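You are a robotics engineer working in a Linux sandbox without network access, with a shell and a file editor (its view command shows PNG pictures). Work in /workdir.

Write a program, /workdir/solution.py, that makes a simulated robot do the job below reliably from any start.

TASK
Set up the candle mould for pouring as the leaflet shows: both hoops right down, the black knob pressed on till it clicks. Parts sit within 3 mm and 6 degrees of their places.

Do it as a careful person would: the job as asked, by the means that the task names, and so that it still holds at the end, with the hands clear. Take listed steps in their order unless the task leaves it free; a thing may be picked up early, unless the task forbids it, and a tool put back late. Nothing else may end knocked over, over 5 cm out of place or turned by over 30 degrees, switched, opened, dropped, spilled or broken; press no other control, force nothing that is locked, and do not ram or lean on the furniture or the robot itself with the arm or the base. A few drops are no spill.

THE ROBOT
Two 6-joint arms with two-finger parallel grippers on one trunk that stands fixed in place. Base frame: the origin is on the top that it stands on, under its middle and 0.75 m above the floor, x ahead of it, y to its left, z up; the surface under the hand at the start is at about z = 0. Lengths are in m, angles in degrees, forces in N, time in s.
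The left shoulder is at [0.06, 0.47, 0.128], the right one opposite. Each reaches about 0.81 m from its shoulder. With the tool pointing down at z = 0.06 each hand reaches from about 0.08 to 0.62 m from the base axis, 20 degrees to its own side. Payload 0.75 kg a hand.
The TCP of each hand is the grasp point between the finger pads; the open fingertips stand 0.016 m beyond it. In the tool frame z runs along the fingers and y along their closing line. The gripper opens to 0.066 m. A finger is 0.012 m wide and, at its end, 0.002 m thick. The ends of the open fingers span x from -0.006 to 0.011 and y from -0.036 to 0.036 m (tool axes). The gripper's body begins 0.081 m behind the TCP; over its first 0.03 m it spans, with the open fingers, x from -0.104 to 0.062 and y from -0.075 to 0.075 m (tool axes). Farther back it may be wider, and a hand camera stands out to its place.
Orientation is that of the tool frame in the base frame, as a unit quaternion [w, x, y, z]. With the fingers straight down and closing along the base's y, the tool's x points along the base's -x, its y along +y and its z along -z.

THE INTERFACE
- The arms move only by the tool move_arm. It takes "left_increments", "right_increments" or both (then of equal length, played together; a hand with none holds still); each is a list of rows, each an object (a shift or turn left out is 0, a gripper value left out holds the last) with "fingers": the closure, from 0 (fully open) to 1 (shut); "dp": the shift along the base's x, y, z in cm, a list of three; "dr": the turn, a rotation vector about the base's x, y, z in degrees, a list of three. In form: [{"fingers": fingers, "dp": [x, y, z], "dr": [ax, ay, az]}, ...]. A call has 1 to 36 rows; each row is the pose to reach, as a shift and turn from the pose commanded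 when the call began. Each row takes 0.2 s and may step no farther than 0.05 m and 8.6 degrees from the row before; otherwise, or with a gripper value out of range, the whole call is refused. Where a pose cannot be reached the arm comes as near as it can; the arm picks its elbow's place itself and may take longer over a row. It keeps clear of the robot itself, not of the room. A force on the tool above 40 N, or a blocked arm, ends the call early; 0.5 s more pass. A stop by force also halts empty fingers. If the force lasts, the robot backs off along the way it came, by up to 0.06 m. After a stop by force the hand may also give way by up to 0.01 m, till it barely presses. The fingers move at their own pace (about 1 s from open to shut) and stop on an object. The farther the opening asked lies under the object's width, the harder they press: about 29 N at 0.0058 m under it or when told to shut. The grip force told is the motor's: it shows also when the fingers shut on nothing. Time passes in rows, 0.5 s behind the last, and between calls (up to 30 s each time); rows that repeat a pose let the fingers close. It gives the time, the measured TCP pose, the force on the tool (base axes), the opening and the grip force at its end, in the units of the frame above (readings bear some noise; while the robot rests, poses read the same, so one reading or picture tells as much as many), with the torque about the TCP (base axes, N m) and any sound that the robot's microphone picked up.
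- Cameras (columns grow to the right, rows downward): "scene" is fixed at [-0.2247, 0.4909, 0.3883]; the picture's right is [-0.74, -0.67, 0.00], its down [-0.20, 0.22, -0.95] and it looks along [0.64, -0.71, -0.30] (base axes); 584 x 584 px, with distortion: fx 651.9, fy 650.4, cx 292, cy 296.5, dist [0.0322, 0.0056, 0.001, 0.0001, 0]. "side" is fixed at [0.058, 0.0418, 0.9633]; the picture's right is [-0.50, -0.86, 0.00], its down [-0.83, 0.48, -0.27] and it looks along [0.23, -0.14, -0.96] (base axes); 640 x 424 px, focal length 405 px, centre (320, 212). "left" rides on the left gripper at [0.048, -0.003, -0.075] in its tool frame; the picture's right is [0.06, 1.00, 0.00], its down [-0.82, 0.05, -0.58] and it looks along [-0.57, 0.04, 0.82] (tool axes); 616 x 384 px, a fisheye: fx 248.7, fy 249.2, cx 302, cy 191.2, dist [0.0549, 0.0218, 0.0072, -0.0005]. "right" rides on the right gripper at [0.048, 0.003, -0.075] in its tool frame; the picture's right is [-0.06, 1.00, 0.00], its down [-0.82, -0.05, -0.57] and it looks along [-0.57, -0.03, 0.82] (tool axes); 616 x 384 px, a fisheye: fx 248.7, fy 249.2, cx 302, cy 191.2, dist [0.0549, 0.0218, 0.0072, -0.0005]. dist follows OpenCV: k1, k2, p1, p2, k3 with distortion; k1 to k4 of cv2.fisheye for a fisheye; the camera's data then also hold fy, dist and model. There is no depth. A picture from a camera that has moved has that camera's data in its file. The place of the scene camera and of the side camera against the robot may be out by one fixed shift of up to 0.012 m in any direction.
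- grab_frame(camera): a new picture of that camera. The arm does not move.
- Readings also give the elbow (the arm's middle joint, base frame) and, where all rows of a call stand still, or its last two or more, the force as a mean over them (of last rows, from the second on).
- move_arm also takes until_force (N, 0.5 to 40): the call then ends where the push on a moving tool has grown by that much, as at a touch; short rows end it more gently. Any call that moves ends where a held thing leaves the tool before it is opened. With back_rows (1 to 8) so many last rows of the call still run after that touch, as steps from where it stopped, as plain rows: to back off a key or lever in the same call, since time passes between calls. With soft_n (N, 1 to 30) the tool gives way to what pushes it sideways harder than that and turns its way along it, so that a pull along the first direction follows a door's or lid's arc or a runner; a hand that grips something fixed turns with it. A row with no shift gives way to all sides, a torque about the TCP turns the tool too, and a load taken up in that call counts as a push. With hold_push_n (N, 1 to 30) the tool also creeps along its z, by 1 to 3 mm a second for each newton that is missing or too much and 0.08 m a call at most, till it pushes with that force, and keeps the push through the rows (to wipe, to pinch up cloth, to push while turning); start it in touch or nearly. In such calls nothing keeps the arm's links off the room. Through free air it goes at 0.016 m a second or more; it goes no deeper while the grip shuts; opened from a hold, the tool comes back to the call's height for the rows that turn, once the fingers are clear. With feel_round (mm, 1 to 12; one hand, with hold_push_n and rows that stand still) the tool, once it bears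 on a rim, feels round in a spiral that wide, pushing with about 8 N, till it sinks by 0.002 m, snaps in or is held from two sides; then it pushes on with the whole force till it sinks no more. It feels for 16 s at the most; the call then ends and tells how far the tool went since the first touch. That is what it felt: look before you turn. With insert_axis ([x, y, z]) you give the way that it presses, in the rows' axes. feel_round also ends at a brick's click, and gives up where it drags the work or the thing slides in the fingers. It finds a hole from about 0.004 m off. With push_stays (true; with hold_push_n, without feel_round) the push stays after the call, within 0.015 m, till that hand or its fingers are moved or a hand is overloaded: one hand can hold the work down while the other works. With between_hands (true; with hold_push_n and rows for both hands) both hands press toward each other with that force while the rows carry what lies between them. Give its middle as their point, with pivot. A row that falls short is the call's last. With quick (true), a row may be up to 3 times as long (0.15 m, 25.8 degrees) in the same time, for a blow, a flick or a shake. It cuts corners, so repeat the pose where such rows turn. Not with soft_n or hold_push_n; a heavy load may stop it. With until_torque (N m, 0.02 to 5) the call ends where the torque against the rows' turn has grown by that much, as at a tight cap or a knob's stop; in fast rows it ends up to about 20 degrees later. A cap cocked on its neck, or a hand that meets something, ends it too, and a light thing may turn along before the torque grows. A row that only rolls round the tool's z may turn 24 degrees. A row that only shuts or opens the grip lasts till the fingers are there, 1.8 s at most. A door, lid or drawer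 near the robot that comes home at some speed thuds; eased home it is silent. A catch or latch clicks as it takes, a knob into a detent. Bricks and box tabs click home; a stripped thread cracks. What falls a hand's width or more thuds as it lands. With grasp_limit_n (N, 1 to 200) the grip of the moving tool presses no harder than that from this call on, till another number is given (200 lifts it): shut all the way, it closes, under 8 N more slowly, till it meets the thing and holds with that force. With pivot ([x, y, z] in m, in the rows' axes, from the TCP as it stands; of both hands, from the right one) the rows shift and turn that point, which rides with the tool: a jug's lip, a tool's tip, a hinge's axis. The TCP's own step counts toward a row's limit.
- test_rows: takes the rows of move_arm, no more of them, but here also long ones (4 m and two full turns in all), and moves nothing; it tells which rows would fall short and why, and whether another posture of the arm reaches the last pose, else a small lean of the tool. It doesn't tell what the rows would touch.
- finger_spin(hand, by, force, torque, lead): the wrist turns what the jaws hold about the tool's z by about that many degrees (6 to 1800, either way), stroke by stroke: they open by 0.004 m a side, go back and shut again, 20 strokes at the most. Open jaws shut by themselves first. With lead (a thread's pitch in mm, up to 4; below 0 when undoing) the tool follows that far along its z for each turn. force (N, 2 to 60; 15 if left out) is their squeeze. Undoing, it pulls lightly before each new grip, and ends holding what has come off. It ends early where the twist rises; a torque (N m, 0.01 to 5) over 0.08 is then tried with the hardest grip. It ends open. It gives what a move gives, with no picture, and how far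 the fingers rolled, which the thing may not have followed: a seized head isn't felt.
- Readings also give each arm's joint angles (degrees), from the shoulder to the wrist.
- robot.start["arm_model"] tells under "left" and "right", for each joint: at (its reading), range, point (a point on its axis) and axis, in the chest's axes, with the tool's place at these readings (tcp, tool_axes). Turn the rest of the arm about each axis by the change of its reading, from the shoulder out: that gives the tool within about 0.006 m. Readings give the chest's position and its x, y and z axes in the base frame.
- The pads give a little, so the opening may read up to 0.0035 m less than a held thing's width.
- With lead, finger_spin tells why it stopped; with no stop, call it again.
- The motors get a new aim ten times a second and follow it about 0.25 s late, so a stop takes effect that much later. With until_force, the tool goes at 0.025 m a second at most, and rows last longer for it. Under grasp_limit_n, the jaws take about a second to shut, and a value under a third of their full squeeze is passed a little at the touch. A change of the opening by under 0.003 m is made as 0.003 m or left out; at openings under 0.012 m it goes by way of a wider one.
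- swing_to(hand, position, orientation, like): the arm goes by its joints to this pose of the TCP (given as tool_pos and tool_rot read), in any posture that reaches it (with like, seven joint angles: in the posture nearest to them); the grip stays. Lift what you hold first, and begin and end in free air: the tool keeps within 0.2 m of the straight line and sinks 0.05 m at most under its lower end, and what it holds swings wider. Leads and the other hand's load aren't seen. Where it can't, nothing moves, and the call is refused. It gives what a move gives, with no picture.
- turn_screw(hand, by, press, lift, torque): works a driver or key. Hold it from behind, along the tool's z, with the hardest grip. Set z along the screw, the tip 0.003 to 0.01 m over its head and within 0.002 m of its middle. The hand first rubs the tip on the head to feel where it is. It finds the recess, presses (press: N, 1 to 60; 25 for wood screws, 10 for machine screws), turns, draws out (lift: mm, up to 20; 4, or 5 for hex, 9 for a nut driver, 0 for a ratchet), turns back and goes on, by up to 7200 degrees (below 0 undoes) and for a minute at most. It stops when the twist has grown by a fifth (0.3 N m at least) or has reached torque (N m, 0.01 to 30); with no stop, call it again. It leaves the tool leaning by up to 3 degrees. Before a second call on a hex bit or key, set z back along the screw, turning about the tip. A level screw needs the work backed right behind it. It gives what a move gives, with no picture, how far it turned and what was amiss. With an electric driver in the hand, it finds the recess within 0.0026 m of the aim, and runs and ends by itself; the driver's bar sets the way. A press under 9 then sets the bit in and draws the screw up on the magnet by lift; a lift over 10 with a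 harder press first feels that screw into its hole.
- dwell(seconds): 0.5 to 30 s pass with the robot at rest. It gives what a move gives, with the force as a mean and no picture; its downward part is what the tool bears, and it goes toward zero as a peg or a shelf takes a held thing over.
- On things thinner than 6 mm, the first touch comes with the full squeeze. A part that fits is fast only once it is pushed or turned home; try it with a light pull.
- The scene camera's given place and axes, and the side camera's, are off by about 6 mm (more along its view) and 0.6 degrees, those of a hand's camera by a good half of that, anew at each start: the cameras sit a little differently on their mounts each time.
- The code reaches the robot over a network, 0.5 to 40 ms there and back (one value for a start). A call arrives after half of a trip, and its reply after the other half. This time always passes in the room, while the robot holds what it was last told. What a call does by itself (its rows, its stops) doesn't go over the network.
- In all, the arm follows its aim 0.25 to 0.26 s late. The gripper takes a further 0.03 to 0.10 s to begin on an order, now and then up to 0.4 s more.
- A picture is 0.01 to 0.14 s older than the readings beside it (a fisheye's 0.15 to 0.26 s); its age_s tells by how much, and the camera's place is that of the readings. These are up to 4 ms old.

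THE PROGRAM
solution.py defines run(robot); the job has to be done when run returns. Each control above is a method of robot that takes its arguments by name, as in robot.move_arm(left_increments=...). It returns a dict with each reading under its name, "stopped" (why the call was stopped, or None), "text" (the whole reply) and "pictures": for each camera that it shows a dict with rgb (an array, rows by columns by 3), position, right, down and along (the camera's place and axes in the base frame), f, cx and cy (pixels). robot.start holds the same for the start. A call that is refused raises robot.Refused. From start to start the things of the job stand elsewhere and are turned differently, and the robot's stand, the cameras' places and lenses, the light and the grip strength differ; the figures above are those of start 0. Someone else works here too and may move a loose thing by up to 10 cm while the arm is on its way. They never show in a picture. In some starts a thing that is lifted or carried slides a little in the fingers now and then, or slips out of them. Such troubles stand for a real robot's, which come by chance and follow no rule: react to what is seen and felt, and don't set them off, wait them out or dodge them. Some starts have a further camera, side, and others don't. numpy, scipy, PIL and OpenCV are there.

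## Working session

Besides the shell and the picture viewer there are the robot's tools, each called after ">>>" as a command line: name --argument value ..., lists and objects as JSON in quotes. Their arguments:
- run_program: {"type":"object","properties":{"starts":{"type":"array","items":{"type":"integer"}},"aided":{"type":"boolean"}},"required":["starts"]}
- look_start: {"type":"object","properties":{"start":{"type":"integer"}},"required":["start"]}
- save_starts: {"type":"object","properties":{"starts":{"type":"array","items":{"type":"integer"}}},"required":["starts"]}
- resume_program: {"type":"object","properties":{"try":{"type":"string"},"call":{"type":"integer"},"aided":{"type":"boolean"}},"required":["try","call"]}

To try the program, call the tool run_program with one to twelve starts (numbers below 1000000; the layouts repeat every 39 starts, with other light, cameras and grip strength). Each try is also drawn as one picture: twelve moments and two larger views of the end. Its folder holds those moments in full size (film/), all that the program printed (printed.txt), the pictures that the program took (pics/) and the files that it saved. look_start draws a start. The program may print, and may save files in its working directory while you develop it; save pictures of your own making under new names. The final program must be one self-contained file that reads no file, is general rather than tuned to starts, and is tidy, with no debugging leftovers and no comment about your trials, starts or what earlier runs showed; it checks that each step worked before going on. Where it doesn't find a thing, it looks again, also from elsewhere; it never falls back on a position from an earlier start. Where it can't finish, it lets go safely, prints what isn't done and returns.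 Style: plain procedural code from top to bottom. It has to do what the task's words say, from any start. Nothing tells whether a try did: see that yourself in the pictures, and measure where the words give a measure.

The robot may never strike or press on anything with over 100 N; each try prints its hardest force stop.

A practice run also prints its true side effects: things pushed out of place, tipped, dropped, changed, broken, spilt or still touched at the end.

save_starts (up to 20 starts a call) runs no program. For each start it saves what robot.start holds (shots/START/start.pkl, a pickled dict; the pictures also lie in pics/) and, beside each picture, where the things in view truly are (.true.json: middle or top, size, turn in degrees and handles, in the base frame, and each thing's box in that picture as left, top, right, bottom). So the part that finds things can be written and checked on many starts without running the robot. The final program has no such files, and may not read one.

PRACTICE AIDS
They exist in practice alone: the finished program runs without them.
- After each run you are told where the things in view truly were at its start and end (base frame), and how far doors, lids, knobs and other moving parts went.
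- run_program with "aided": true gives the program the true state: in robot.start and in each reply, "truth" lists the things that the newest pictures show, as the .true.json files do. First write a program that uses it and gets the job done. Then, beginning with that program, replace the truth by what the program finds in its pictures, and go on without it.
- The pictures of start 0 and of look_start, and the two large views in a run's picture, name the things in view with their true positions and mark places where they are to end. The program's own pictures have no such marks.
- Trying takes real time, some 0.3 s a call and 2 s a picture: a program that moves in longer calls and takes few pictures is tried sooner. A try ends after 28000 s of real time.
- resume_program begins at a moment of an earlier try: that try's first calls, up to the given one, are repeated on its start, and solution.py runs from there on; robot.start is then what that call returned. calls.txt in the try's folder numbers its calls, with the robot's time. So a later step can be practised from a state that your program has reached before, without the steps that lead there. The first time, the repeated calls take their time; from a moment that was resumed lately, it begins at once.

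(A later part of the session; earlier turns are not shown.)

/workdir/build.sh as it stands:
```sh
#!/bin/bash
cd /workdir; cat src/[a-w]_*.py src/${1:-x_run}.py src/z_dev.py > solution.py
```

```bash
cd /workdir; cat src/e_plan.py
```

```text
# ---------------------------------------------------------------- planning

# For each part, heights of its foot in mm: where it is clear of the mould, where it meets the rim that it has
# to pass, the stages that it is lowered by and where it rests; and the yaws that it may have, if it shows one.
SEATS = {"pin": dict(clear=42, rim=25, stages=[12.5], rest=15),
         "first half": dict(clear=47, rim=35, stages=[30, 22.5], rest=25, yaws=[-90]),
         "second half": dict(clear=47, rim=35, stages=[30, 22.5], rest=25, yaws=[90]),
         "large hoop": dict(clear=188, rim=125, stages=[119, 105, 91, 81, 70], rest=35),
         "small hoop": dict(clear=188, rim=125, stages=[119, 107, 95, 83], rest=86.5),
         "collar": dict(clear=188, rim=125, stages=[119, 110], rest=113),
         "bar": dict(clear=186, rim=171, stages=[165, 153, 138], rest=141, yaws=[90, -90]),
         "knob": dict(clear=186, rim=171, stages=[165, 156], rest=157.5)}
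UNGUIDED = ("bar", "knob")
DETOUR = dict.fromkeys(SHAPES, 3.0) | dict(pin=12.0)

# The hand as boxes (x from, x to, y from, y to, z from, z to); a finger's y counts from its tip.
FINGER_BOXES = np.array([(-4, 12, 0, 4, 8, 16), (-9, 14, 0, 10, -5, 8), (-15, 17, 1, 17, -22, -5),
                         (-22, 21, 2, 26, -40, -22), (-28, 28, 5, 30, -81, -40)]) * MM
PALM_BOXES = np.array([(-104, 62, -75, 75, -150, -81), (34, 66, -20, 20, -100, -66), (-50, 50, -50, 50, -240, -150)]) * MM
SIZE = dict(pin=(17.3, 156), half=(23, 100), red=(28.4, 16), blue=(26.5, 16), collar=(29, 28), bar=(33.5, 14), knob=(10, 21))
WIDTH_AND_HEIGHT = dict(red=(56.8, 14), blue=(53, 11), collar=(56, 17), knob=(19.8, 12))
MOST_TILT = dict(pin=85, half=10, red=10, blue=20, collar=40, bar=10, knob=20)
PAD = np.array([4.5, 0, 9]) * MM
ALL_ROUND = np.arange(0, 360, 15)


def obstacles(without=None):
    """Points on all that stands on the board, and on the slope behind it that is kept for the leaflet."""
    z, y = np.meshgrid(np.arange(0, 0.27, 0.015), np.arange(-0.25, 0.25, 0.015))
    slope = np.c_[0.203 + 0.63 * z.ravel(), y.ravel(), z.ravel()]
    bodies = [SCENE["board"], SCENE["base"]] + [part for name, part in PARTS.items() if name != without]
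    return np.vstack([slope] + [surface_points(b) for b in bodies])


def hand_boxes(opening):
    return np.vstack([FINGER_BOXES + np.array([0, 0, 1, 1, 0, 0]) * opening / 2, PALM_BOXES])


def clearance(tool, opening, cloud, held=None):
    """The least gap between the hand, with what it holds, and the points."""
    X = local(tool, cloud)
    X = X[(np.abs(X[:, :2]) < 0.14).all(1) & (X[:, 2] < 0.05)]
    X[:, 1] = np.abs(X[:, 1])
    boxes = hand_boxes(opening)
    gap = norm(np.maximum(0, np.maximum(boxes[:, ::2] - X[:, None], X[:, None] - boxes[:, 1::2]))).min(initial=0.035)
    if held:
        radius, height = np.array(SIZE[held["kind"]]) * MM
        X = local(carried(tool, held), cloud)
        if held["kind"] == "pin":
            radius = np.where(X[:, 2] > 0.03, 3 * MM, radius)
        beside, beyond = norm(X[:, :2]) - radius, np.maximum(-X[:, 2], X[:, 2] - height)
        gap = min(gap, np.hypot(np.maximum(beside, 0), np.maximum(beyond, 0)).min())
    return gap


def palm_height(tool):
    corners = np.array([(b[i], s * b[3], b[k]) for b in PALM_BOXES for i in (0, 1) for s in (-1, 1) for k in (4, 5)])
    return world(tool, corners)[:, 2].min()


def lowest_point(part):
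    r, z = part["solids"][0]["profile"].T
    upness = part["R"][2, 2]
    return part["p"][2] + (z * upness - r * np.sqrt(max(0, 1 - upness ** 2))).min()


def fingertips(tool, opening):
    return world(tool, lattice([-1 * MM, 11.3 * MM], [-opening / 2, opening / 2], [15.6 * MM]))


def headroom(tool, held=None):
    """How high the hand, with what it holds, is over the mat."""
    tips = fingertips(tool, FULL_OPENING)[:, 2].min()
    return min(palm_height(tool), tips, lowest_point(carried(tool, held)) if held else np.inf) - MAT


def raised(pose, dz):
    return dict(pose, p=pose["p"] + dz * UP)


def backed(tool, distance):
    return dict(tool, p=world(tool, [0, 0, -distance]))


def tool_for(part, held):
    """The tool's pose that gives a held part the pose of part."""
    R = part["R"] @ held["R"].T
    return dict(p=part["p"] - R @ held["p"], R=R)


def grip(kind, yaw, tilt, pinch, width, slack, cost):
    """A part's pose in the tool's axes with its point pinch between the pads, which come in width + slack apart."""
    R, pinch = upright(yaw * DEG, tilt * DEG).T, np.array(pinch) * MM
    return dict(p=PAD - R @ pinch, R=R, kind=kind, solids=SHAPES[kind], pinch=pinch, width=width * MM,
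                opening=min(FULL_OPENING, (width + slack) * MM), cost=cost + 2 * tilt * DEG)


def grips(part):
    """The grips on a part, cheapest first, in groups that differ only by a turn that the part doesn't show."""
    kind, groups = part["kind"], []
    for slack, cost in ((14, 0), (8, 1.5)):
        if kind == "bar":
            groups += [[grip(kind, yaw, 0, (x, 0, z), width, slack, cost + abs(x) / 8)] for yaw in (0, 180)
                       for x, z, width in ((0, 10, 16), (-4, 10, 16), (4, 10, 16), (-22, 9, 12), (22, 9, 12))]
            groups += [[grip(kind, yaw, 0, (0, 0, 16), 16, slack, cost + 2)] for yaw in ALL_ROUND]
        elif kind == "half" and stands(part):
            groups += [[grip(kind, yaw, 0, (8, 0, 90), 42, slack, cost)] for yaw in (0, 180)]
            groups += [[grip(kind, angle + side, tilt, rz(angle * DEG) @ (19.5, 0, 90), 3, slack, cost + 2)]
                       for angle in (0, -25, 25, -50, 50) for side in (-90, 90) for tilt in (0, 20)]
        elif kind == "half":
            groups += [[grip(kind, yaw, tilt, (x, 0, z), 46, slack, cost + x / 10 + (50 - z) / 20)]
                       for yaw in (0, 180) for tilt in (55, 65, 75, 85) for x in (2, 10.5) for z in (50, 35)]
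        elif kind == "pin":
            for tilt in range(0, 81, 10):
                heights = [(156 - 64 / np.cos(tilt * DEG), 0)] if tilt < 55 else [(50, 0), (35, 0.5), (64, 1), (80, 4)]
                groups += [[grip(kind, yaw, tilt, (0, 0, z), 6, 2 * slack, cost + more) for yaw in ALL_ROUND]
                           for z, more in heights]
        else:
            width, z = WIDTH_AND_HEIGHT[kind]
            groups += [[grip(kind, yaw, tilt, (0, 0, z + 2 * np.sin(2 * tilt * DEG)), width, slack, cost)
                        for yaw in ALL_ROUND] for tilt in range(0, 81, 10)]
    return sorted(groups, key=lambda group: group[0]["cost"])


def tilt_of(held):
    return np.arccos(np.clip(-held["R"][2, 2], -1, 1))


def strain(hand, poses):
    """How awkward the poses are for the arm; infinite if one is out of reach."""
    worst = 0
    for pose in poses:
        q = joints_to(hand, pose)
        if q is None or palm_height(pose) < MAT + 0.008:
            return np.inf
        q = q / DEG
        worst = max(worst, max(0, 45 - q[2]) / 15 + max(0, q[2] - 150) / 15 + (q[3] / 45) ** 2
                    + max(0, 30 - q[4], q[4] - 110) / 15 + (q[5] / 200) ** 2 + max(0, abs(q[5]) - 150) / 8)
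    return worst


def pose_cost(hand, poses, opening, cloud):
    """How awkward and how crowded the poses are for a hand; the first is the lowest."""
    tips = fingertips(poses[0], opening)
    cost = strain(hand, poses) if (tips[:, 2] > ground(tips[:, :2])).all() else np.inf
    gap = min(clearance(pose, opening, cloud) for pose in poses) if cost < np.inf else 0
    return cost + 3 * max(0, 1 - gap / 0.018) ** 2 + (4 * MM / gap) ** 2 if gap > 1.5 * MM else np.inf


def lifted(hand, pose, z):
    """The pose at another height, drawn toward the shoulder as far as the arm's reach asks; None if that fails."""
    back = ARM[hand]["errors"][6:8] - pose["p"][:2]
    for share in np.arange(0, 0.45, 0.03):
        moved = dict(p=np.r_[pose["p"][:2] + share * back, z], R=pose["R"])
        q = joints_to(hand, moved)
        if q is not None and q[2] > 25 * DEG:
            return moved
    return None


def ways_between(hand, start, goal):
    """Lists of waypoints that go up, across (round about, perhaps) and down; short and low ones first."""
    way = goal["p"] - start["p"] + 1e-9
    side = np.cross(UP, way) / norm(way[:2])
    lowest = 0 if ARM[hand]["holds"] or norm(way[:2]) < 0.04 else 0.15
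    ups, downs = ([pose for pose in [end] + [lifted(hand, end, z) for z in np.arange(end["p"][2] + 0.025, 0.335, 0.025)]
                   if pose and pose["p"][2] > lowest] for end in (start, goal))
    halfway = tool_at(ARM[hand]["errors"], (ARM[hand]["q"] + joints_to(hand, goal)) / 2)["R"]
    bends = [[lifted(hand, dict(p=start["p"] + way / 2 + bend * side, R=halfway), z)]
             for bend in (0, -0.06, 0.06, -0.12, 0.12, -0.2, 0.2) for z in np.arange(0.05, 0.335, 0.04) if z > lowest]
    ways = [[start, up] + bend + [down, goal] for up in ups for down in downs for bend in [[]] + bends if all(bend)]

    def effort(poses):
        p = np.array([pose["p"] for pose in poses])
        return norm(np.diff(p, axis=0)) @ (0.4 + p[1:, 2] + p[:-1, 2]) + 0.01 * len(p)
    return sorted(ways, key=effort)


def route(hand, goal, opening):
    """Waypoints on a clear way to a tool pose.  Near its ends the way may be as tight as they are."""
    arm, cloud, start = ARM[hand], obstacles(), tool_of(hand)
    if joints_to(hand, goal) is None:
        raise RuntimeError(f"the {hand} hand can't reach {goal['p'].round(3)}")

    def gap(tool):
        return min(clearance(tool, opening, cloud, arm["holds"]), headroom(tool, arm["holds"]))

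    def leeway(a, b):
        q = [arm["q"] if pose is start else joints_to(hand, pose) for pose in (a, b)]
        tools = [tool_at(arm["errors"], q) for q in joint_path(hand, *q, 0.015)]
        gaps = [(gap(tool), min(tight + 0.2 * norm(tool["p"] - p) for p, tight in ends)) for tool in tools]
        return min((gap for gap, enough in gaps if gap < enough), default=np.inf)

    ends = [(pose["p"], gap(pose) - 0.3 * abs(gap(pose)) - 0.001) for pose in (start, goal)]
    ways, known = ways_between(hand, start, goal), {}
    for margin in (0.02, 0.01, 0.005):
        for poses in ways:
            legs = [(a, b) for a, b in zip(poses, poses[1:]) if a is not b]
            for a, b in sorted(legs, key=lambda leg: (id(leg[0]), id(leg[1])) not in known):
                if (id(a), id(b)) not in known:
                    known[id(a), id(b)] = leeway(a, b)
                if known[id(a), id(b)] < margin:
                    break
            else:
                return [b for _, b in legs]
    raise RuntimeError(f"the {hand} hand finds no clear way")


def viewpoint(hand, point, back, height, swing=0.0):
    """A tool pose from which the camera looks at a point from the side of its own arm."""
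    away = point[:2] - ARM[hand]["errors"][6:8]
    yaw = np.arctan2(away[1], away[0]) + swing
    for more, tilt in lattice(np.arange(0, 0.4, 0.03), np.array([0, 10, 20]) * DEG):
        pose = dict(p=np.r_[point[:2], height] - rz(yaw)[:, 0] * (back + more), R=upright(yaw, tilt))
        if strain(hand, [pose]) < 1 and clearance(pose, FULL_OPENING, obstacles()) > 0.015:
            return pose
    raise RuntimeError(f"the {hand} hand finds no place to look from")


def hover(part, held):
    """The tool's pose drawn back from its grip on a part, with the fingertips well clear of that."""
    ends = world(held, np.outer([0, SIZE[part["kind"]][1] * MM], UP))
    return backed(tool_for(part, held), max(0.045, 0.04 - ends[:, 2].min()))


def handling_cost(hand, part, held, cloud):
    """How awkward it is for a hand to take the part up, or put it down, with this grip."""
    tool = tool_for(part, held)
    return pose_cost(hand, [tool, backed(tool, 0.022), hover(part, held)], held["opening"], cloud)


def cheapest(options):
    return min(options, key=lambda option: option[0])


def seat_plan(hand, name, held, cloud):
    """The best yaw at which a hand can bring the part it holds to its seat, as (cost, yaw).

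    The base is at the end of the left arm's reach, so that arm seats only the pin, which doesn't stand safely.
    """
    seat, options = SEATS[name], [(np.inf, 0)]
    cloud = cloud[norm(cloud[:, :2]) > 0.035]
    fit_grip = norm(held["pinch"][:2]) < 15 * MM and tilt_of(held) < (MOST_TILT[held["kind"]] + 8) * DEG
    if fit_grip and (hand == "right" or name == "pin"):
        for yaw in np.array(seat.get("yaws", ALL_ROUND)) * DEG:
            low, high = (tool_for(dict(p=z * MM * UP, R=rz(yaw)), held) for z in (seat["stages"][-1], seat["clear"]))
            cost = pose_cost(hand, [low, high, backed(low, 0.05)], held["opening"], cloud)
            options.append((cost + 2 * (hand == "left"), yaw))
    return cheapest(options)


def take_plan(name, part, cloud, hands, detour):
    """The best hand and grip for a part, as (cost, hand, grip); one that can't seat it costs a detour."""
    best = (np.inf, None, None)
    for group in grips(part):
        for hand in hands:
            if group[0]["cost"] < best[0]:
                cost, held = cheapest((handling_cost(hand, part, held, cloud), held) for held in group)
                if cost + held["cost"] < best[0]:
                    cost += held["cost"] + min(seat_plan(hand, name, held, cloud)[0], detour)
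                    best = cheapest([best, (cost, hand, held)])
    return best


def landing(place, held):
    """A part's pose as it is let go on a place.  A squat one in a slanting grip leans, to keep the hand off the mat."""
    lean = 0 if held["kind"] in ("pin", "half") else np.clip(tilt_of(held) - 30 * DEG, 0, 28 * DEG)
    axis = np.cross(UP, tool_for(place, held)["R"][:, 2])
    part = dict(place, R=turn(lean * axis / (norm(axis) + 1e-9)) @ place["R"])
    return raised(part, MAT - surface_points(part)[:, 2].min())


def rest_plan(hand, name, held):
    """Where on the mat a hand should put its part so that the right hand can take it and seat it.

    It is stood upright, except for a pin that is held from the side: that is laid down.
    """
    kind, cloud, best = KINDS[name], obstacles(name), (np.inf, None)
    model, slant = resting(kind, 0), np.sin(tilt_of(held))
    if kind == "pin" and slant > 0.8:
        model, slant = resting(kind, LEANS[kind][0]), 0
        model["R"] = model["R"] @ rz(-np.arctan2(held["R"][2, 1], held["R"][2, 0]))
    points, tree = surface_points(model), cKDTree(cloud[:, :2])
    spots = lattice(np.arange(-0.12, 0.16, 0.02), span(0.34, 0.02))
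    spots = spots[(tree.query(spots)[0] > SIZE[kind][0] * MM + 0.018) & (np.abs(spots).max(1) > 0.08)]
    reach = np.max([norm(spots - ARM[h]["errors"][6:8]) for h in (hand, "right")], 0)
    for tried, spot in enumerate(spots[np.argsort(np.abs(reach - 0.4 - 0.1 * slant))]):
        options = []
        for yaw in ALL_ROUND * DEG:
            frame = dict(p=np.r_[spot, MAT], R=rz(yaw))
            place, under = carried(frame, model), world(frame, points)[:, :2]
            if on_mat(under, 0).all() and tree.query(under)[0].min() > 0.015:
                options.append((handling_cost(hand, landing(place, held), held, cloud), place))
        for cost, place in sorted(options, key=lambda option: option[0])[:1 if kind in RINGS and stands(model) else 8]:
            if cost < best[0]:
                best = cheapest([best, (cost + take_plan(name, place, cloud, ["right"], np.inf)[0], place)])
        if best[0] < (1 if stands(model) else 5) + 0.04 * tried:
            break
    if best[1] is None:
        raise RuntimeError("there is no place to put it")
    return best[1]
```

```bash
cd /workdir; cat src/f_do.py src/x_run.py src/z_dev.py
```

```text
# ---------------------------------------------------------------- handling

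def closure(opening):
    return float(np.clip(1 - opening / FULL_OPENING, 0, 1))


def set_fingers(robot, hand, opening):
    arm = ARM[hand]
    return send(robot, hand, [arm["q"] - sag(arm["q"]) + arm["bias"]] * (4 if opening else 7), closure(opening))


def retire(robot, hand):
    home = robot_pose(hand, *PARK[hand])
    if norm(tool_of(hand)["p"] - home["p"]) > 0.03:
        go(robot, hand, route(hand, home, ARM[hand]["opening"]))


def travel(robot, hand, goal, opening=None):
    """Take a hand to a pose by a clear way, with the other arm out of it."""
    retire(robot, "left" if hand == "right" else "right")
    poses = route(hand, goal, max(opening or 0, ARM[hand]["opening"]))
    go(robot, hand, poses, None if opening is None else closure(opening))


def settle(robot, hand, goal, point, tolerance, tries=5):
    """Nudge the tool until its point lies, sideways, within tolerance of where the goal pose has it."""
    for attempt in range(tries):
        miss = world(goal, point) - world(tool_of(hand), point)
        if norm(miss[:2]) < tolerance and abs(miss[2]) < 1.5 * MM:
            break
        go(robot, hand, [goal], step=0.004)
    trace("settle", attempt, world(goal, point) - world(tool_of(hand), point))


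def view(robot, hand, point, back, height, swing=0.0):
    travel(robot, hand, viewpoint(hand, point, back, height, swing), FULL_OPENING)
    return look(robot, hand)


def held_part(hand):
    return carried(tool_of(hand), ARM[hand]["holds"])


def foot_height(hand):
    return held_part(hand)["p"][2] / MM


def gripping(hand, held):
    return max(1.2 * MM, held["width"] - 7 * MM) < ARM[hand]["opening"] < held["width"] + 4.5 * MM


def centred(held):
    """A held part as the shut fingers have it: midway between the pads, and flat against them."""
    axis, pinch = held["R"][:, 2], world(held, held["pinch"])
    level = turn(np.cross(axis, axis * [1, 0, 1]))
    return dict(held, R=level @ held["R"], p=pinch * [1, 0, 1] + level @ (held["p"] - pinch))


def check_held(robot, hand):
    """Measure how the part sits in the fingers; it may have slid or swung."""
    cam, held = look(robot, hand), ARM[hand]["holds"]
    if not gripping(hand, held):
        raise RuntimeError("it is no longer in the fingers")
    ARM[hand]["holds"] = relative(cam["tool"], fit_held(cam, held))
    trace("held", cam, carried(cam["tool"], ARM[hand]["holds"]), held)
    if norm(rotvec(ARM[hand]["holds"]["R"] @ held["R"].T)) > 8 * DEG:
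        raise RuntimeError("it has swung in the fingers")
    return cam


def fit_held(cam, held):
    """Fit a held part to a picture.  It stays as it sat unless it has clearly moved between the pads."""
    tool = cam["tool"]
    part, others, pad = carried(tool, held), surroundings(cam, held["name"]), world(tool, PAD)
    turns = lattice([0], span(12, 1.0), [0]) * DEG @ tool["R"].T
    shifts = lattice(span(7.2, 1.2), span(0.8, 0.8), span(10, 2.0)) * MM @ tool["R"].T
    cov = spread([1.5, 3, 2], [2, 0.7, 2], tool["R"], tool["R"])
    same, moved = refine([cam], part, others, cov, FINE, local(part, pad)), []
    for swing in [0] if held["kind"] == "half" else span(40, 20) * DEG:
        guess = turned(part, turn(swing * tool["R"][:, 1]), pad)
        guess = best_shift([cam], guess, others, pad, turns, shifts)
        moved.append(refine([cam], guess, others, cov, FINE, local(guess, pad)))
    best = max(moved, key=lambda part: part["support"] * part["fit"])
    return best if clearly_better(best, same) else same


def check_base(cam):
    """The base has a little play in its brackets: note where it is now."""
    cov = spread([0.01, 0.01, 0.3], [0.4, 0.4, 0.01])
    base = refine([cam], SCENE["base"], [SCENE["board"]] + things(cam), cov, FINE)
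    trace("base", cam, base)
    SCENE["base"] = base


def lose(name, why):
    LAST_SEEN[name] = middle(PARTS.pop(name)) * [1, 1, 0]
    raise RuntimeError(why)


def check_loose(cam, name):
    """Note where a loose part is now, or give it up as lost if it isn't about where it was."""
    was = PARTS[name]
    part = fit_loose([cam], was, name)
    trace("fit", cam, part, was)
    if part["fit"] < 0.22:
        lose(name, "it isn't where it was")
    PARTS[name] = part


def in_sight(hand, tool, point):
    cam = dict(ARM[hand]["lens"], **carried(tool, ARM[hand]["mount"]))
    return in_view(cam, project(cam, point + 0.015 * np.vstack([np.eye(3), -np.eye(3)]))).all()


def search(robot, name):
    """Look for a part: first round where it was last seen, then all over the board."""
    cams, near = [], LAST_SEEN.pop(name, None)
    if near is not None:
        hand = min(HANDS, key=lambda h: norm(near - ARM[h]["errors"][6:9]) + 0.1 * (h == "left"))
        for back, swing in ((0.06, 0), (0.0, 50 * DEG), (0.0, -50 * DEG)):
            cams.append(view(robot, hand, near, back, 0.24, swing))
            if len(cams) > 1 and find(cams, name):
                return
    for hand in HANDS:
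        for pose in SURVEY[hand]:
            if clearance(robot_pose(hand, *pose), FULL_OPENING, obstacles()) > 0.015:
                travel(robot, hand, robot_pose(hand, *pose), FULL_OPENING)
                cams.append(look(robot, hand))
    if not find(cams, name):
        raise LookupError("it is nowhere to be seen")


def grasp(robot, name):
    """Shut the fingers of the better hand on a part, checking its place on the way.  Gives that hand."""
    cost, hand, held = take_plan(name, PARTS[name], obstacles(name), HANDS, DETOUR[KINDS[name]])
    trace("take", name, cost, hand, held)
    if hand is None:
        lose(name, "neither hand can get at it")
    if in_sight(hand, hover(PARTS[name], held), PARTS[name]["p"]):
        travel(robot, hand, hover(PARTS[name], held), held["opening"])
        check_loose(look(robot, hand), name)
    else:
        check_loose(view(robot, hand, PARTS[name]["p"], 0.05, 0.2), name)
        travel(robot, hand, hover(PARTS[name], held), held["opening"])
    go(robot, hand, [hover(PARTS[name], held), tool_for(PARTS[name], held)], step=0.012)
    check_loose(look(robot, hand), name)
    settle(robot, hand, tool_for(PARTS[name], held), PAD, 1.0 * MM, 3)
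    set_fingers(robot, hand, 0)
    trace("shut", hand, ARM[hand]["opening"])
    if not gripping(hand, held):
        lose(name, "the fingers missed it")
    part = relative(tool_of(hand), PARTS.pop(name))
    ARM[hand]["holds"] = centred(dict(held, name=name, p=part["p"], R=part["R"]))
    return hand


def take(robot, name):
    hand = grasp(robot, name)
    go(robot, hand, [raised(tool_of(hand), 0.02)], step=0.012)


def let_go(robot, hand):
    part = held_part(hand)
    set_fingers(robot, hand, part["opening"])
    PARTS[part["name"]], ARM[hand]["holds"] = part, None
    withdraw(robot, hand)


def withdraw(robot, hand):
    """Draw the empty hand back along its fingers until nothing is near them."""
    tool, opening, cloud, goal = tool_of(hand), ARM[hand]["opening"], obstacles(), None
    tight = min(0.008, 0.5 * clearance(tool, opening, cloud))
    for back in np.arange(0.02, 0.15, 0.01):
        pose = backed(tool, back)
        if joints_to(hand, pose) is None or (back > 0.05 and clearance(pose, opening, cloud) < tight):
            break
        goal = pose
        if clearance(pose, 0, cloud) > 0.016 and headroom(pose) > 0.03:
            break
    if goal:
        go(robot, hand, [goal], step=0.012)


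def put_down(robot, hand, name):
    """Put the held part on the mat, where the right hand can take it well."""
    arm = ARM[hand]
    place = rest_plan(hand, name, arm["holds"])

    def over_place(height):
        return raised(tool_for(landing(place, arm["holds"]), arm["holds"]), height)

    travel(robot, hand, over_place(0.02))
    check_held(robot, hand)
    settle(robot, hand, over_place(0.005), arm["holds"]["p"], 2 * MM, 2)
    go(robot, hand, [over_place(-0.002)], step=0.004, free=False)
    trace("foot", "put", held_part(hand))
    let_go(robot, hand)
    PARTS[name] = dict(place, name=name, p=np.r_[PARTS[name]["p"][:2], place["p"][2]])


def over_base(hand, z, yaw, aside=(0, 0)):
    """The tool's pose that stands the held part over the base: its foot z mm high, and aside (mm) off the axis."""
    p = SCENE["base"]["p"] * [1, 1, 0] + rz(yaw) @ np.r_[aside, z] * MM
    return tool_for(dict(p=p, R=rz(yaw)), ARM[hand]["holds"])


def dip(robot, hand, yaw, aside):
    """Dip the pin's spigot into its hole with the shoulder alone, so that no other joint jerks it aside."""
    arm, rim = ARM[hand], SEATS["pin"]["rim"]
    way = jacobian(chain(arm["q"] + arm["errors"][:6]), held_part(hand)["p"] - arm["errors"][6:9])[3:, 1]
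    start = over_base(hand, rim, yaw, aside)
    settle(robot, hand, dict(start, p=start["p"] + 2.5 * MM * way / way[2]), arm["holds"]["p"], 0.45 * MM, 8)
    swing = (rim - 4 - foot_height(hand)) * MM / way[2]
    drive(robot, hand, [arm["q"] + [0, share * swing, 0, 0, 0, 0] for share in (0.4, 0.7, 1)], free=False)
    trace("foot", "dip", held_part(hand))
    return foot_height(hand) < rim - 1.7


def lower(robot, hand, name, yaw, aside):
    """Lower the held part by its stages.  False if it comes to rest too high."""
    seat = SEATS[name]
    if name != "pin":
        settle(robot, hand, over_base(hand, seat["rim"] + 2.5, yaw, aside), ARM[hand]["holds"]["p"], 0.6 * MM)
    elif not dip(robot, hand, yaw, aside):
        return False
    for z in seat["stages"]:
        go(robot, hand, [over_base(hand, z, yaw, aside)], step=0.004, free=False)
        trace("foot", z, held_part(hand))
        if foot_height(hand) > max(z, seat["rest"]) + 3.4:
            return False
    return True


def clicked():
    return "snap" in SCENE["heard"] or "click" in SCENE["heard"]


def press_home(robot, hand, yaw):
    """Press the knob harder and harder until it clicks."""
    for z in (152, 148, 143, 137, 130):
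        go(robot, hand, [over_base(hand, z, yaw)], step=0.003, free=False)
        trace("foot", z, held_part(hand))
        if clicked():
            break
    return clicked()


def leave_seated(robot, hand, name, yaw):
    """Let go of a seated part.  The pin leans as bar and knob are left, so they are first set over the axis."""
    if name in UNGUIDED:
        settle(robot, hand, over_base(hand, SEATS[name]["rest"] - 0.5, yaw), ARM[hand]["holds"]["p"], 0.7 * MM, 4)
    let_go(robot, hand)


def seat_part(robot, hand, name, yaw):
    """Bring the held part over the mould, line it up by sight and lower it; lift it and try again if it sticks.

    A half comes in from its own side.  Later tries aim at points round the measured axis.
    """
    seat, side = SEATS[name], np.array([KINDS[name] == "half", 0.0])
    travel(robot, hand, over_base(hand, seat["clear"], yaw, 55 * side))
    check_base(check_held(robot, hand))
    if side.any() or seat["clear"] - seat["rim"] > 30:
        go(robot, hand, [over_base(hand, seat["clear"], yaw, 55 * side),
                         over_base(hand, seat["rim"] + 9, yaw, 8 * side)], step=0.01)
        check_base(check_held(robot, hand))
    for attempt in range(14):
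        SCENE["heard"] = ""
        aside = 0.5 * side + 0.5 * np.sqrt(max(0, attempt - 1)) * rz(2.4 * attempt)[:2, 0]
        if lower(robot, hand, name, yaw, aside) and (name != "knob" or press_home(robot, hand, yaw)):
            leave_seated(robot, hand, name, yaw)
            return
        go(robot, hand, [over_base(hand, seat["rim"] + 7, yaw, 1.5 * side)], step=0.006, free=False)
        check_base(check_held(robot, hand))
    raise RuntimeError("it won't go down")


def yaw_for(part):
    """The yaw nearest to its own that a part may have on the mould."""
    yaw = np.arctan2(part["R"][1, 0], part["R"][0, 0])
    allowed = np.array(SEATS[part["name"]].get("yaws", [yaw / DEG])) * DEG
    return allowed[np.abs(wrap(allowed - yaw)).argmin()]


def on_mould(part):
    return norm((part["p"] - SCENE["base"]["p"])[:2]) < 0.02


def fit_seated(cams, place):
    """Fit a part on the mould.  It is in its place unless it is clearly higher, aside or askew."""
    seat, others = SEATS[place["name"]], surroundings(None, place["name"])
    play = 12 if place["name"] in UNGUIDED else 0
    tilt, spin = dict(pin=(6, 0), half=(6, 30), bar=(0, 90), knob=(6, 0)).get(place["kind"], (21, 0))
    shifts = lattice(span(play, 1), span(play, 1), np.arange(-2, seat["rim"] - seat["rest"] + 6)) * MM
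    turns = lattice(span(tilt, 3), span(tilt, 3), span(spin, 3)) * DEG
    guess = best_shift(cams, place, others, place["p"], np.zeros((1, 3)), shifts)
    guess = best_shift(cams, guess, others, guess["p"], turns, np.outer(span(4, 1), UP) * MM)
    cov = spread([2, 2, 4], [0.6 + play / 8, 0.6 + play / 8, 3])
    there, moved = (refine(cams, part, others, cov, FINE) for part in (place, guess))
    return moved if clearly_better(moved, there) else there


def judge(robot, name):
    """Look at the mould from two sides and note where the part has come to rest.  True if that is its place."""
    rest = SEATS[name]["rest"]
    place = dict(PARTS[name], p=SCENE["base"]["p"] * [1, 1, 0] + rest * MM * UP, R=rz(yaw_for(PARTS[name])))
    cams = [view(robot, "right", place["p"], 0.09, 0.16 if rest < 100 else 0.21, swing * DEG) for swing in (-35, 35)]
    PARTS[name] = part = fit_seated(cams, place)
    trace("judge", cams[-1], part, place)
    if part["fit"] < 0.25:
        lose(name, "it isn't on the mould")
    error, aside = relative(place, part), 2 * MM if name in UNGUIDED else 3 * MM
    if norm(error["p"][:2]) > aside or abs(error["p"][2]) > 2.5 * MM or norm(rotvec(error["R"])) > 4.5 * DEG:
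        return False
    PARTS[name] = place
    return name != "knob" or clicked()


def ease_down(robot, name):
    """Grip a part that sits too high or askew on the mould, straighten it and press it down.  True if it went."""
    hand = grasp(robot, name)
    yaw, rest = yaw_for(held_part(hand)), SEATS[name]["rest"]
    for z in (foot_height(hand) + 2, rest - 5):
        go(robot, hand, [over_base(hand, z, yaw)], step=0.004, free=False)
    trace("foot", "ease", held_part(hand))
    down = press_home(robot, hand, yaw) if name == "knob" else foot_height(hand) < rest + 2.5
    leave_seated(robot, hand, name, yaw)
    return down


def recover(robot):
    """After a mishap: give up a part that has left the fingers, lift one that hasn't, and draw an empty hand back."""
    for hand, arm in ARM.items():
        if arm["holds"]:
            heed(robot.dwell(seconds=1.5))
            part = held_part(hand)
            at_mould = norm(part["p"][:2]) < 0.02
            if not gripping(hand, part):
                LAST_SEEN[part["name"]], arm["holds"] = middle(part) * [1, 1, 0], None
                if at_mould:
                    PARTS[part["name"]] = dict(part, p=part["p"] * UP, R=rz(yaw_for(part)))
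            elif at_mould and lowest_point(part) < SEATS[part["name"]]["clear"] * MM - 0.005:
                rise = SEATS[part["name"]]["clear"] * MM - lowest_point(part)
                go(robot, hand, [raised(tool_of(hand), rise)], step=0.01, free=False)
        if not arm["holds"] and tool_of(hand)["p"][2] < 0.2:
            set_fingers(robot, hand, min(FULL_OPENING, arm["opening"] + 0.006))
            withdraw(robot, hand)


def install(robot, name):
    """Get one part into its place, whatever state it is in.  True once it is seen there, or felt there thrice."""
    felt, troubled = 0, False
    for _ in range(24):
        trace("mark", name)
        try:
            if troubled:
                troubled = False
                recover(robot)
            hand = next((hand for hand in HANDS if ARM[hand]["holds"]), None)
            if hand:
                cost, yaw = seat_plan(hand, name, ARM[hand]["holds"], obstacles(name))
                if cost > DETOUR[KINDS[name]]:
                    put_down(robot, hand, name)
                else:
                    seat_part(robot, hand, name, yaw)
            elif name not in PARTS:
                search(robot, name)
            elif not on_mould(PARTS[name]):
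                take(robot, name)
            elif judge(robot, name) or felt == 3:
                return True
            else:
                felt += ease_down(robot, name)
        except RuntimeError as trouble:
            print(f"{name}: {trouble}")
            troubled = True
    return False


def find_parts(robot, cams):
    """Find all the parts before a hand goes down among them.  One that doesn't show is sought again in its turn."""
    for name in reversed(KINDS):
        find(cams, name)
    for name in KINDS:
        if name not in PARTS:
            try:
                search(robot, name)
            except (RuntimeError, LookupError) as trouble:
                print(f"{name}: {trouble}")


def stand_clear(robot):
    """Put down what is still held and take both hands away."""
    for attempt in range(4):
        try:
            if attempt:
                recover(robot)
            for hand in sorted(HANDS, key=lambda hand: not ARM[hand]["holds"]):
                if ARM[hand]["holds"]:
                    put_down(robot, hand, ARM[hand]["holds"]["name"])
                retire(robot, hand)
            return
        except RuntimeError as trouble:
            print(f"clearing up: {trouble}")


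def run(robot):
    wake(robot)
    todo = list(KINDS)
    try:
        find_parts(robot, get_bearings(robot))
        while todo and install(robot, todo[0]):
            todo.pop(0)
    except (RuntimeError, LookupError) as trouble:
        print(f"{todo[0]}: {trouble}")
    stand_clear(robot)
    print("Not done: " + ", ".join(todo) if todo else "The mould is set up.")
# ======== development harness (not part of the final program)
import pickle as _pk, os as _os, time as _time, copy as _copy, builtins as _bi
_LOG=[]; _HOOK=[]; _OUT=[]
_REPLAY=_os.environ.get('REPLAY')
def _note(*a):
    t=' '.join(str(x) for x in a); _OUT.append(t)
    if _REPLAY: _bi.print(t)
def print(*a):
    _note('!!',*a)
    if not _REPLAY: _bi.print('[%d]'%(len(_LOG)-1),' '.join(map(str,a)).replace('the commanded pose is now the measured one','')[:110])
def trace(tag,*a):
    for h in _HOOK: h(tag,*a)
class _Rec:
    def __init__(s,robot): s._r=robot; s.start=robot.start; s.Refused=robot.Refused; _LOG.append(('start',{},robot.start))
    def __getattr__(s,n):
        f=getattr(s._r,n)
        def call(**k):
            r=f(**k); _LOG.append((n,k,r))
            ex=[l for l in r['text'].split('\n') if not l.startswith(('t:','left_','right_','chest','left joints','right joints'))]
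            if n!='grab_frame' and (ex or r['stopped']): _note('  call',len(_LOG)-1,ex)
            return r
        return call
_run=run
def run(robot):
    t0=_time.process_time()
    try: _run(_Rec(robot))
    except Exception:
        import traceback; _note(traceback.format_exc()); print(traceback.format_exc().strip().split('\n')[-1])
    finally:
        _note('cpu %.0f s, calls %d, pictures %d'%(_time.process_time()-t0,len(_LOG)-1,_npic()))
        if not _REPLAY: _pk.dump(_LOG,open('log.pkl','wb')); open('notes.txt','w').write('\n'.join(_OUT)+'\n')
def _say(tag,*a):
    f=lambda v,k=1e3: '('+' '.join('%.1f'%(x*k) for x in v)+')'
    if tag=='settle': _note('  settle',a[0],f(a[1]))
    if tag=='register' and (a[1]['fit']<0.45 or a[2]<6 and norm(relative(a[1],a[0])['p']-a[0]['p'])>0.003): _note('  register pic%d %.2f/%.0f'%(_npic(),a[1]['fit'],a[1]['support']),f(relative(a[1],a[0])['p']-a[0]['p']))
    if tag in('fit','judge'): _note('  %s pic%d %s %.2f/%.0f'%(tag,_npic(),a[1].get('name'),a[1]['fit'],a[1]['support']),f(a[1]['p']),'moved',f(a[1]['p']-a[2]['p']),f(rotvec(a[1]['R']@a[2]['R'].T),1/DEG))
    if tag=='held':
        h=relative(a[0]['tool'],a[1]); _note('  held pic%d %s %.2f/%.0f'%(_npic(),a[1]['name'],a[1]['fit'],a[1]['support']),'at',f(a[1]['p']),'change',f(h['p']-a[2]['p']),f(rotvec(h['R']@a[2]['R'].T),1/DEG))
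    if tag=='base' and norm(a[1]['p']-SCENE['base']['p'])>0.0007: _note('  base %.2f/%.0f'%(a[1]['fit'],a[1]['support']),f(a[1]['p']))
    if tag=='take': _note('  take',a[0],'%.2f'%a[1],a[2],a[3] and 'tilt %.0f open %.0f pinch %s'%(tilt_of(a[3])/DEG,a[3]['opening']*1e3,f(a[3]['pinch'])),f(PARTS[a[0]]['p']))
    if tag=='shut': _note('  shut %.1f'%(a[1]*1e3))
    if tag=='foot': _note('  foot',a[0],f(a[1]['p']),_LOG[-1][2]['left_contact_force' if ARM['left']['holds'] else 'right_contact_force'])
    if tag=='mark':
        _note('== %s (call %d, pic %d)'%(a[0],len(_LOG)-1,_npic()))
        if not _REPLAY: _pk.dump((ARM,SCENE,PARTS,LAST_SEEN),open('mark_%d.pkl'%(len(_LOG)-1),'wb'))
def _npic(): return sum(n=='grab_frame' for n,k,r in _LOG)
def _resume(robot,path):
    a,s,p,l=_pk.load(open('/workdir/runs/'+path,'rb')); ARM.update(a); SCENE.update(s); PARTS.update(p); LAST_SEEN.update(l)
_HOOK.append(_say)
```

```bash
cd /workdir; ./build.sh; python3 -c "import ast;ast.parse(open('solution.py').read())"; tail -3 solution.py; cat dev/rstat.py | head -40
```

```text
def _resume(robot,path):
    a,s,p,l=_pk.load(open('/workdir/runs/'+path,'rb')); ARM.update(a); SCENE.update(s); PARTS.update(p); LAST_SEEN.update(l)
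_HOOK.append(_say)
import sys,re,glob
for d in sorted(sum((glob.glob('/workdir/runs/'+a+'*') for a in sys.argv[1:]),[])):
    cur=None; st={}; fmax=0; extra=[]
    for l in open(d+'/notes.txt'):
        m=re.match(r'== (.*) \(call',l)
        if m: cur=m.group(1); st.setdefault(cur,dict(settle=0,take=0,judge=0,try_=0)); continue
        if not cur: continue
        s=st[cur]; w=l.split()
        if not w: continue
        if w[0]=='take': s['take']+=1
        if w[0]=='judge': s['judge']+=1
        if w[0]=='foot':
            if w[1] in('dip','30','119','165'): s['try_']+=1
            if w[1]=='ease': extra.append('ease:'+cur)
            f=eval(l[l.index('['):]); fmax=max(fmax,sum(x*x for x in f)**.5)
        if w[0] in('fit','held','judge'):
            v=float(re.search(r'(\d\.\d\d)/',l).group(1))
            if v<.3: extra.append(f'{w[0]}{w[1][3:]}={v}')
        if w[0]=='held':
            a=[abs(float(x)) for x in re.findall(r'-?\d+\.\d',l[l.index('change'):])]
            if max(a[:3])>3 or max(a[3:])>4: extra.append(f'slide{w[1][3:]}:{cur}')
    print(d.split('/')[-1].ljust(13),' '.join('%d%d%d'%(s['take'],s['try_'],s['judge']) for s in st.values()),'F%.0f'%fmax,' '.join(extra))
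```

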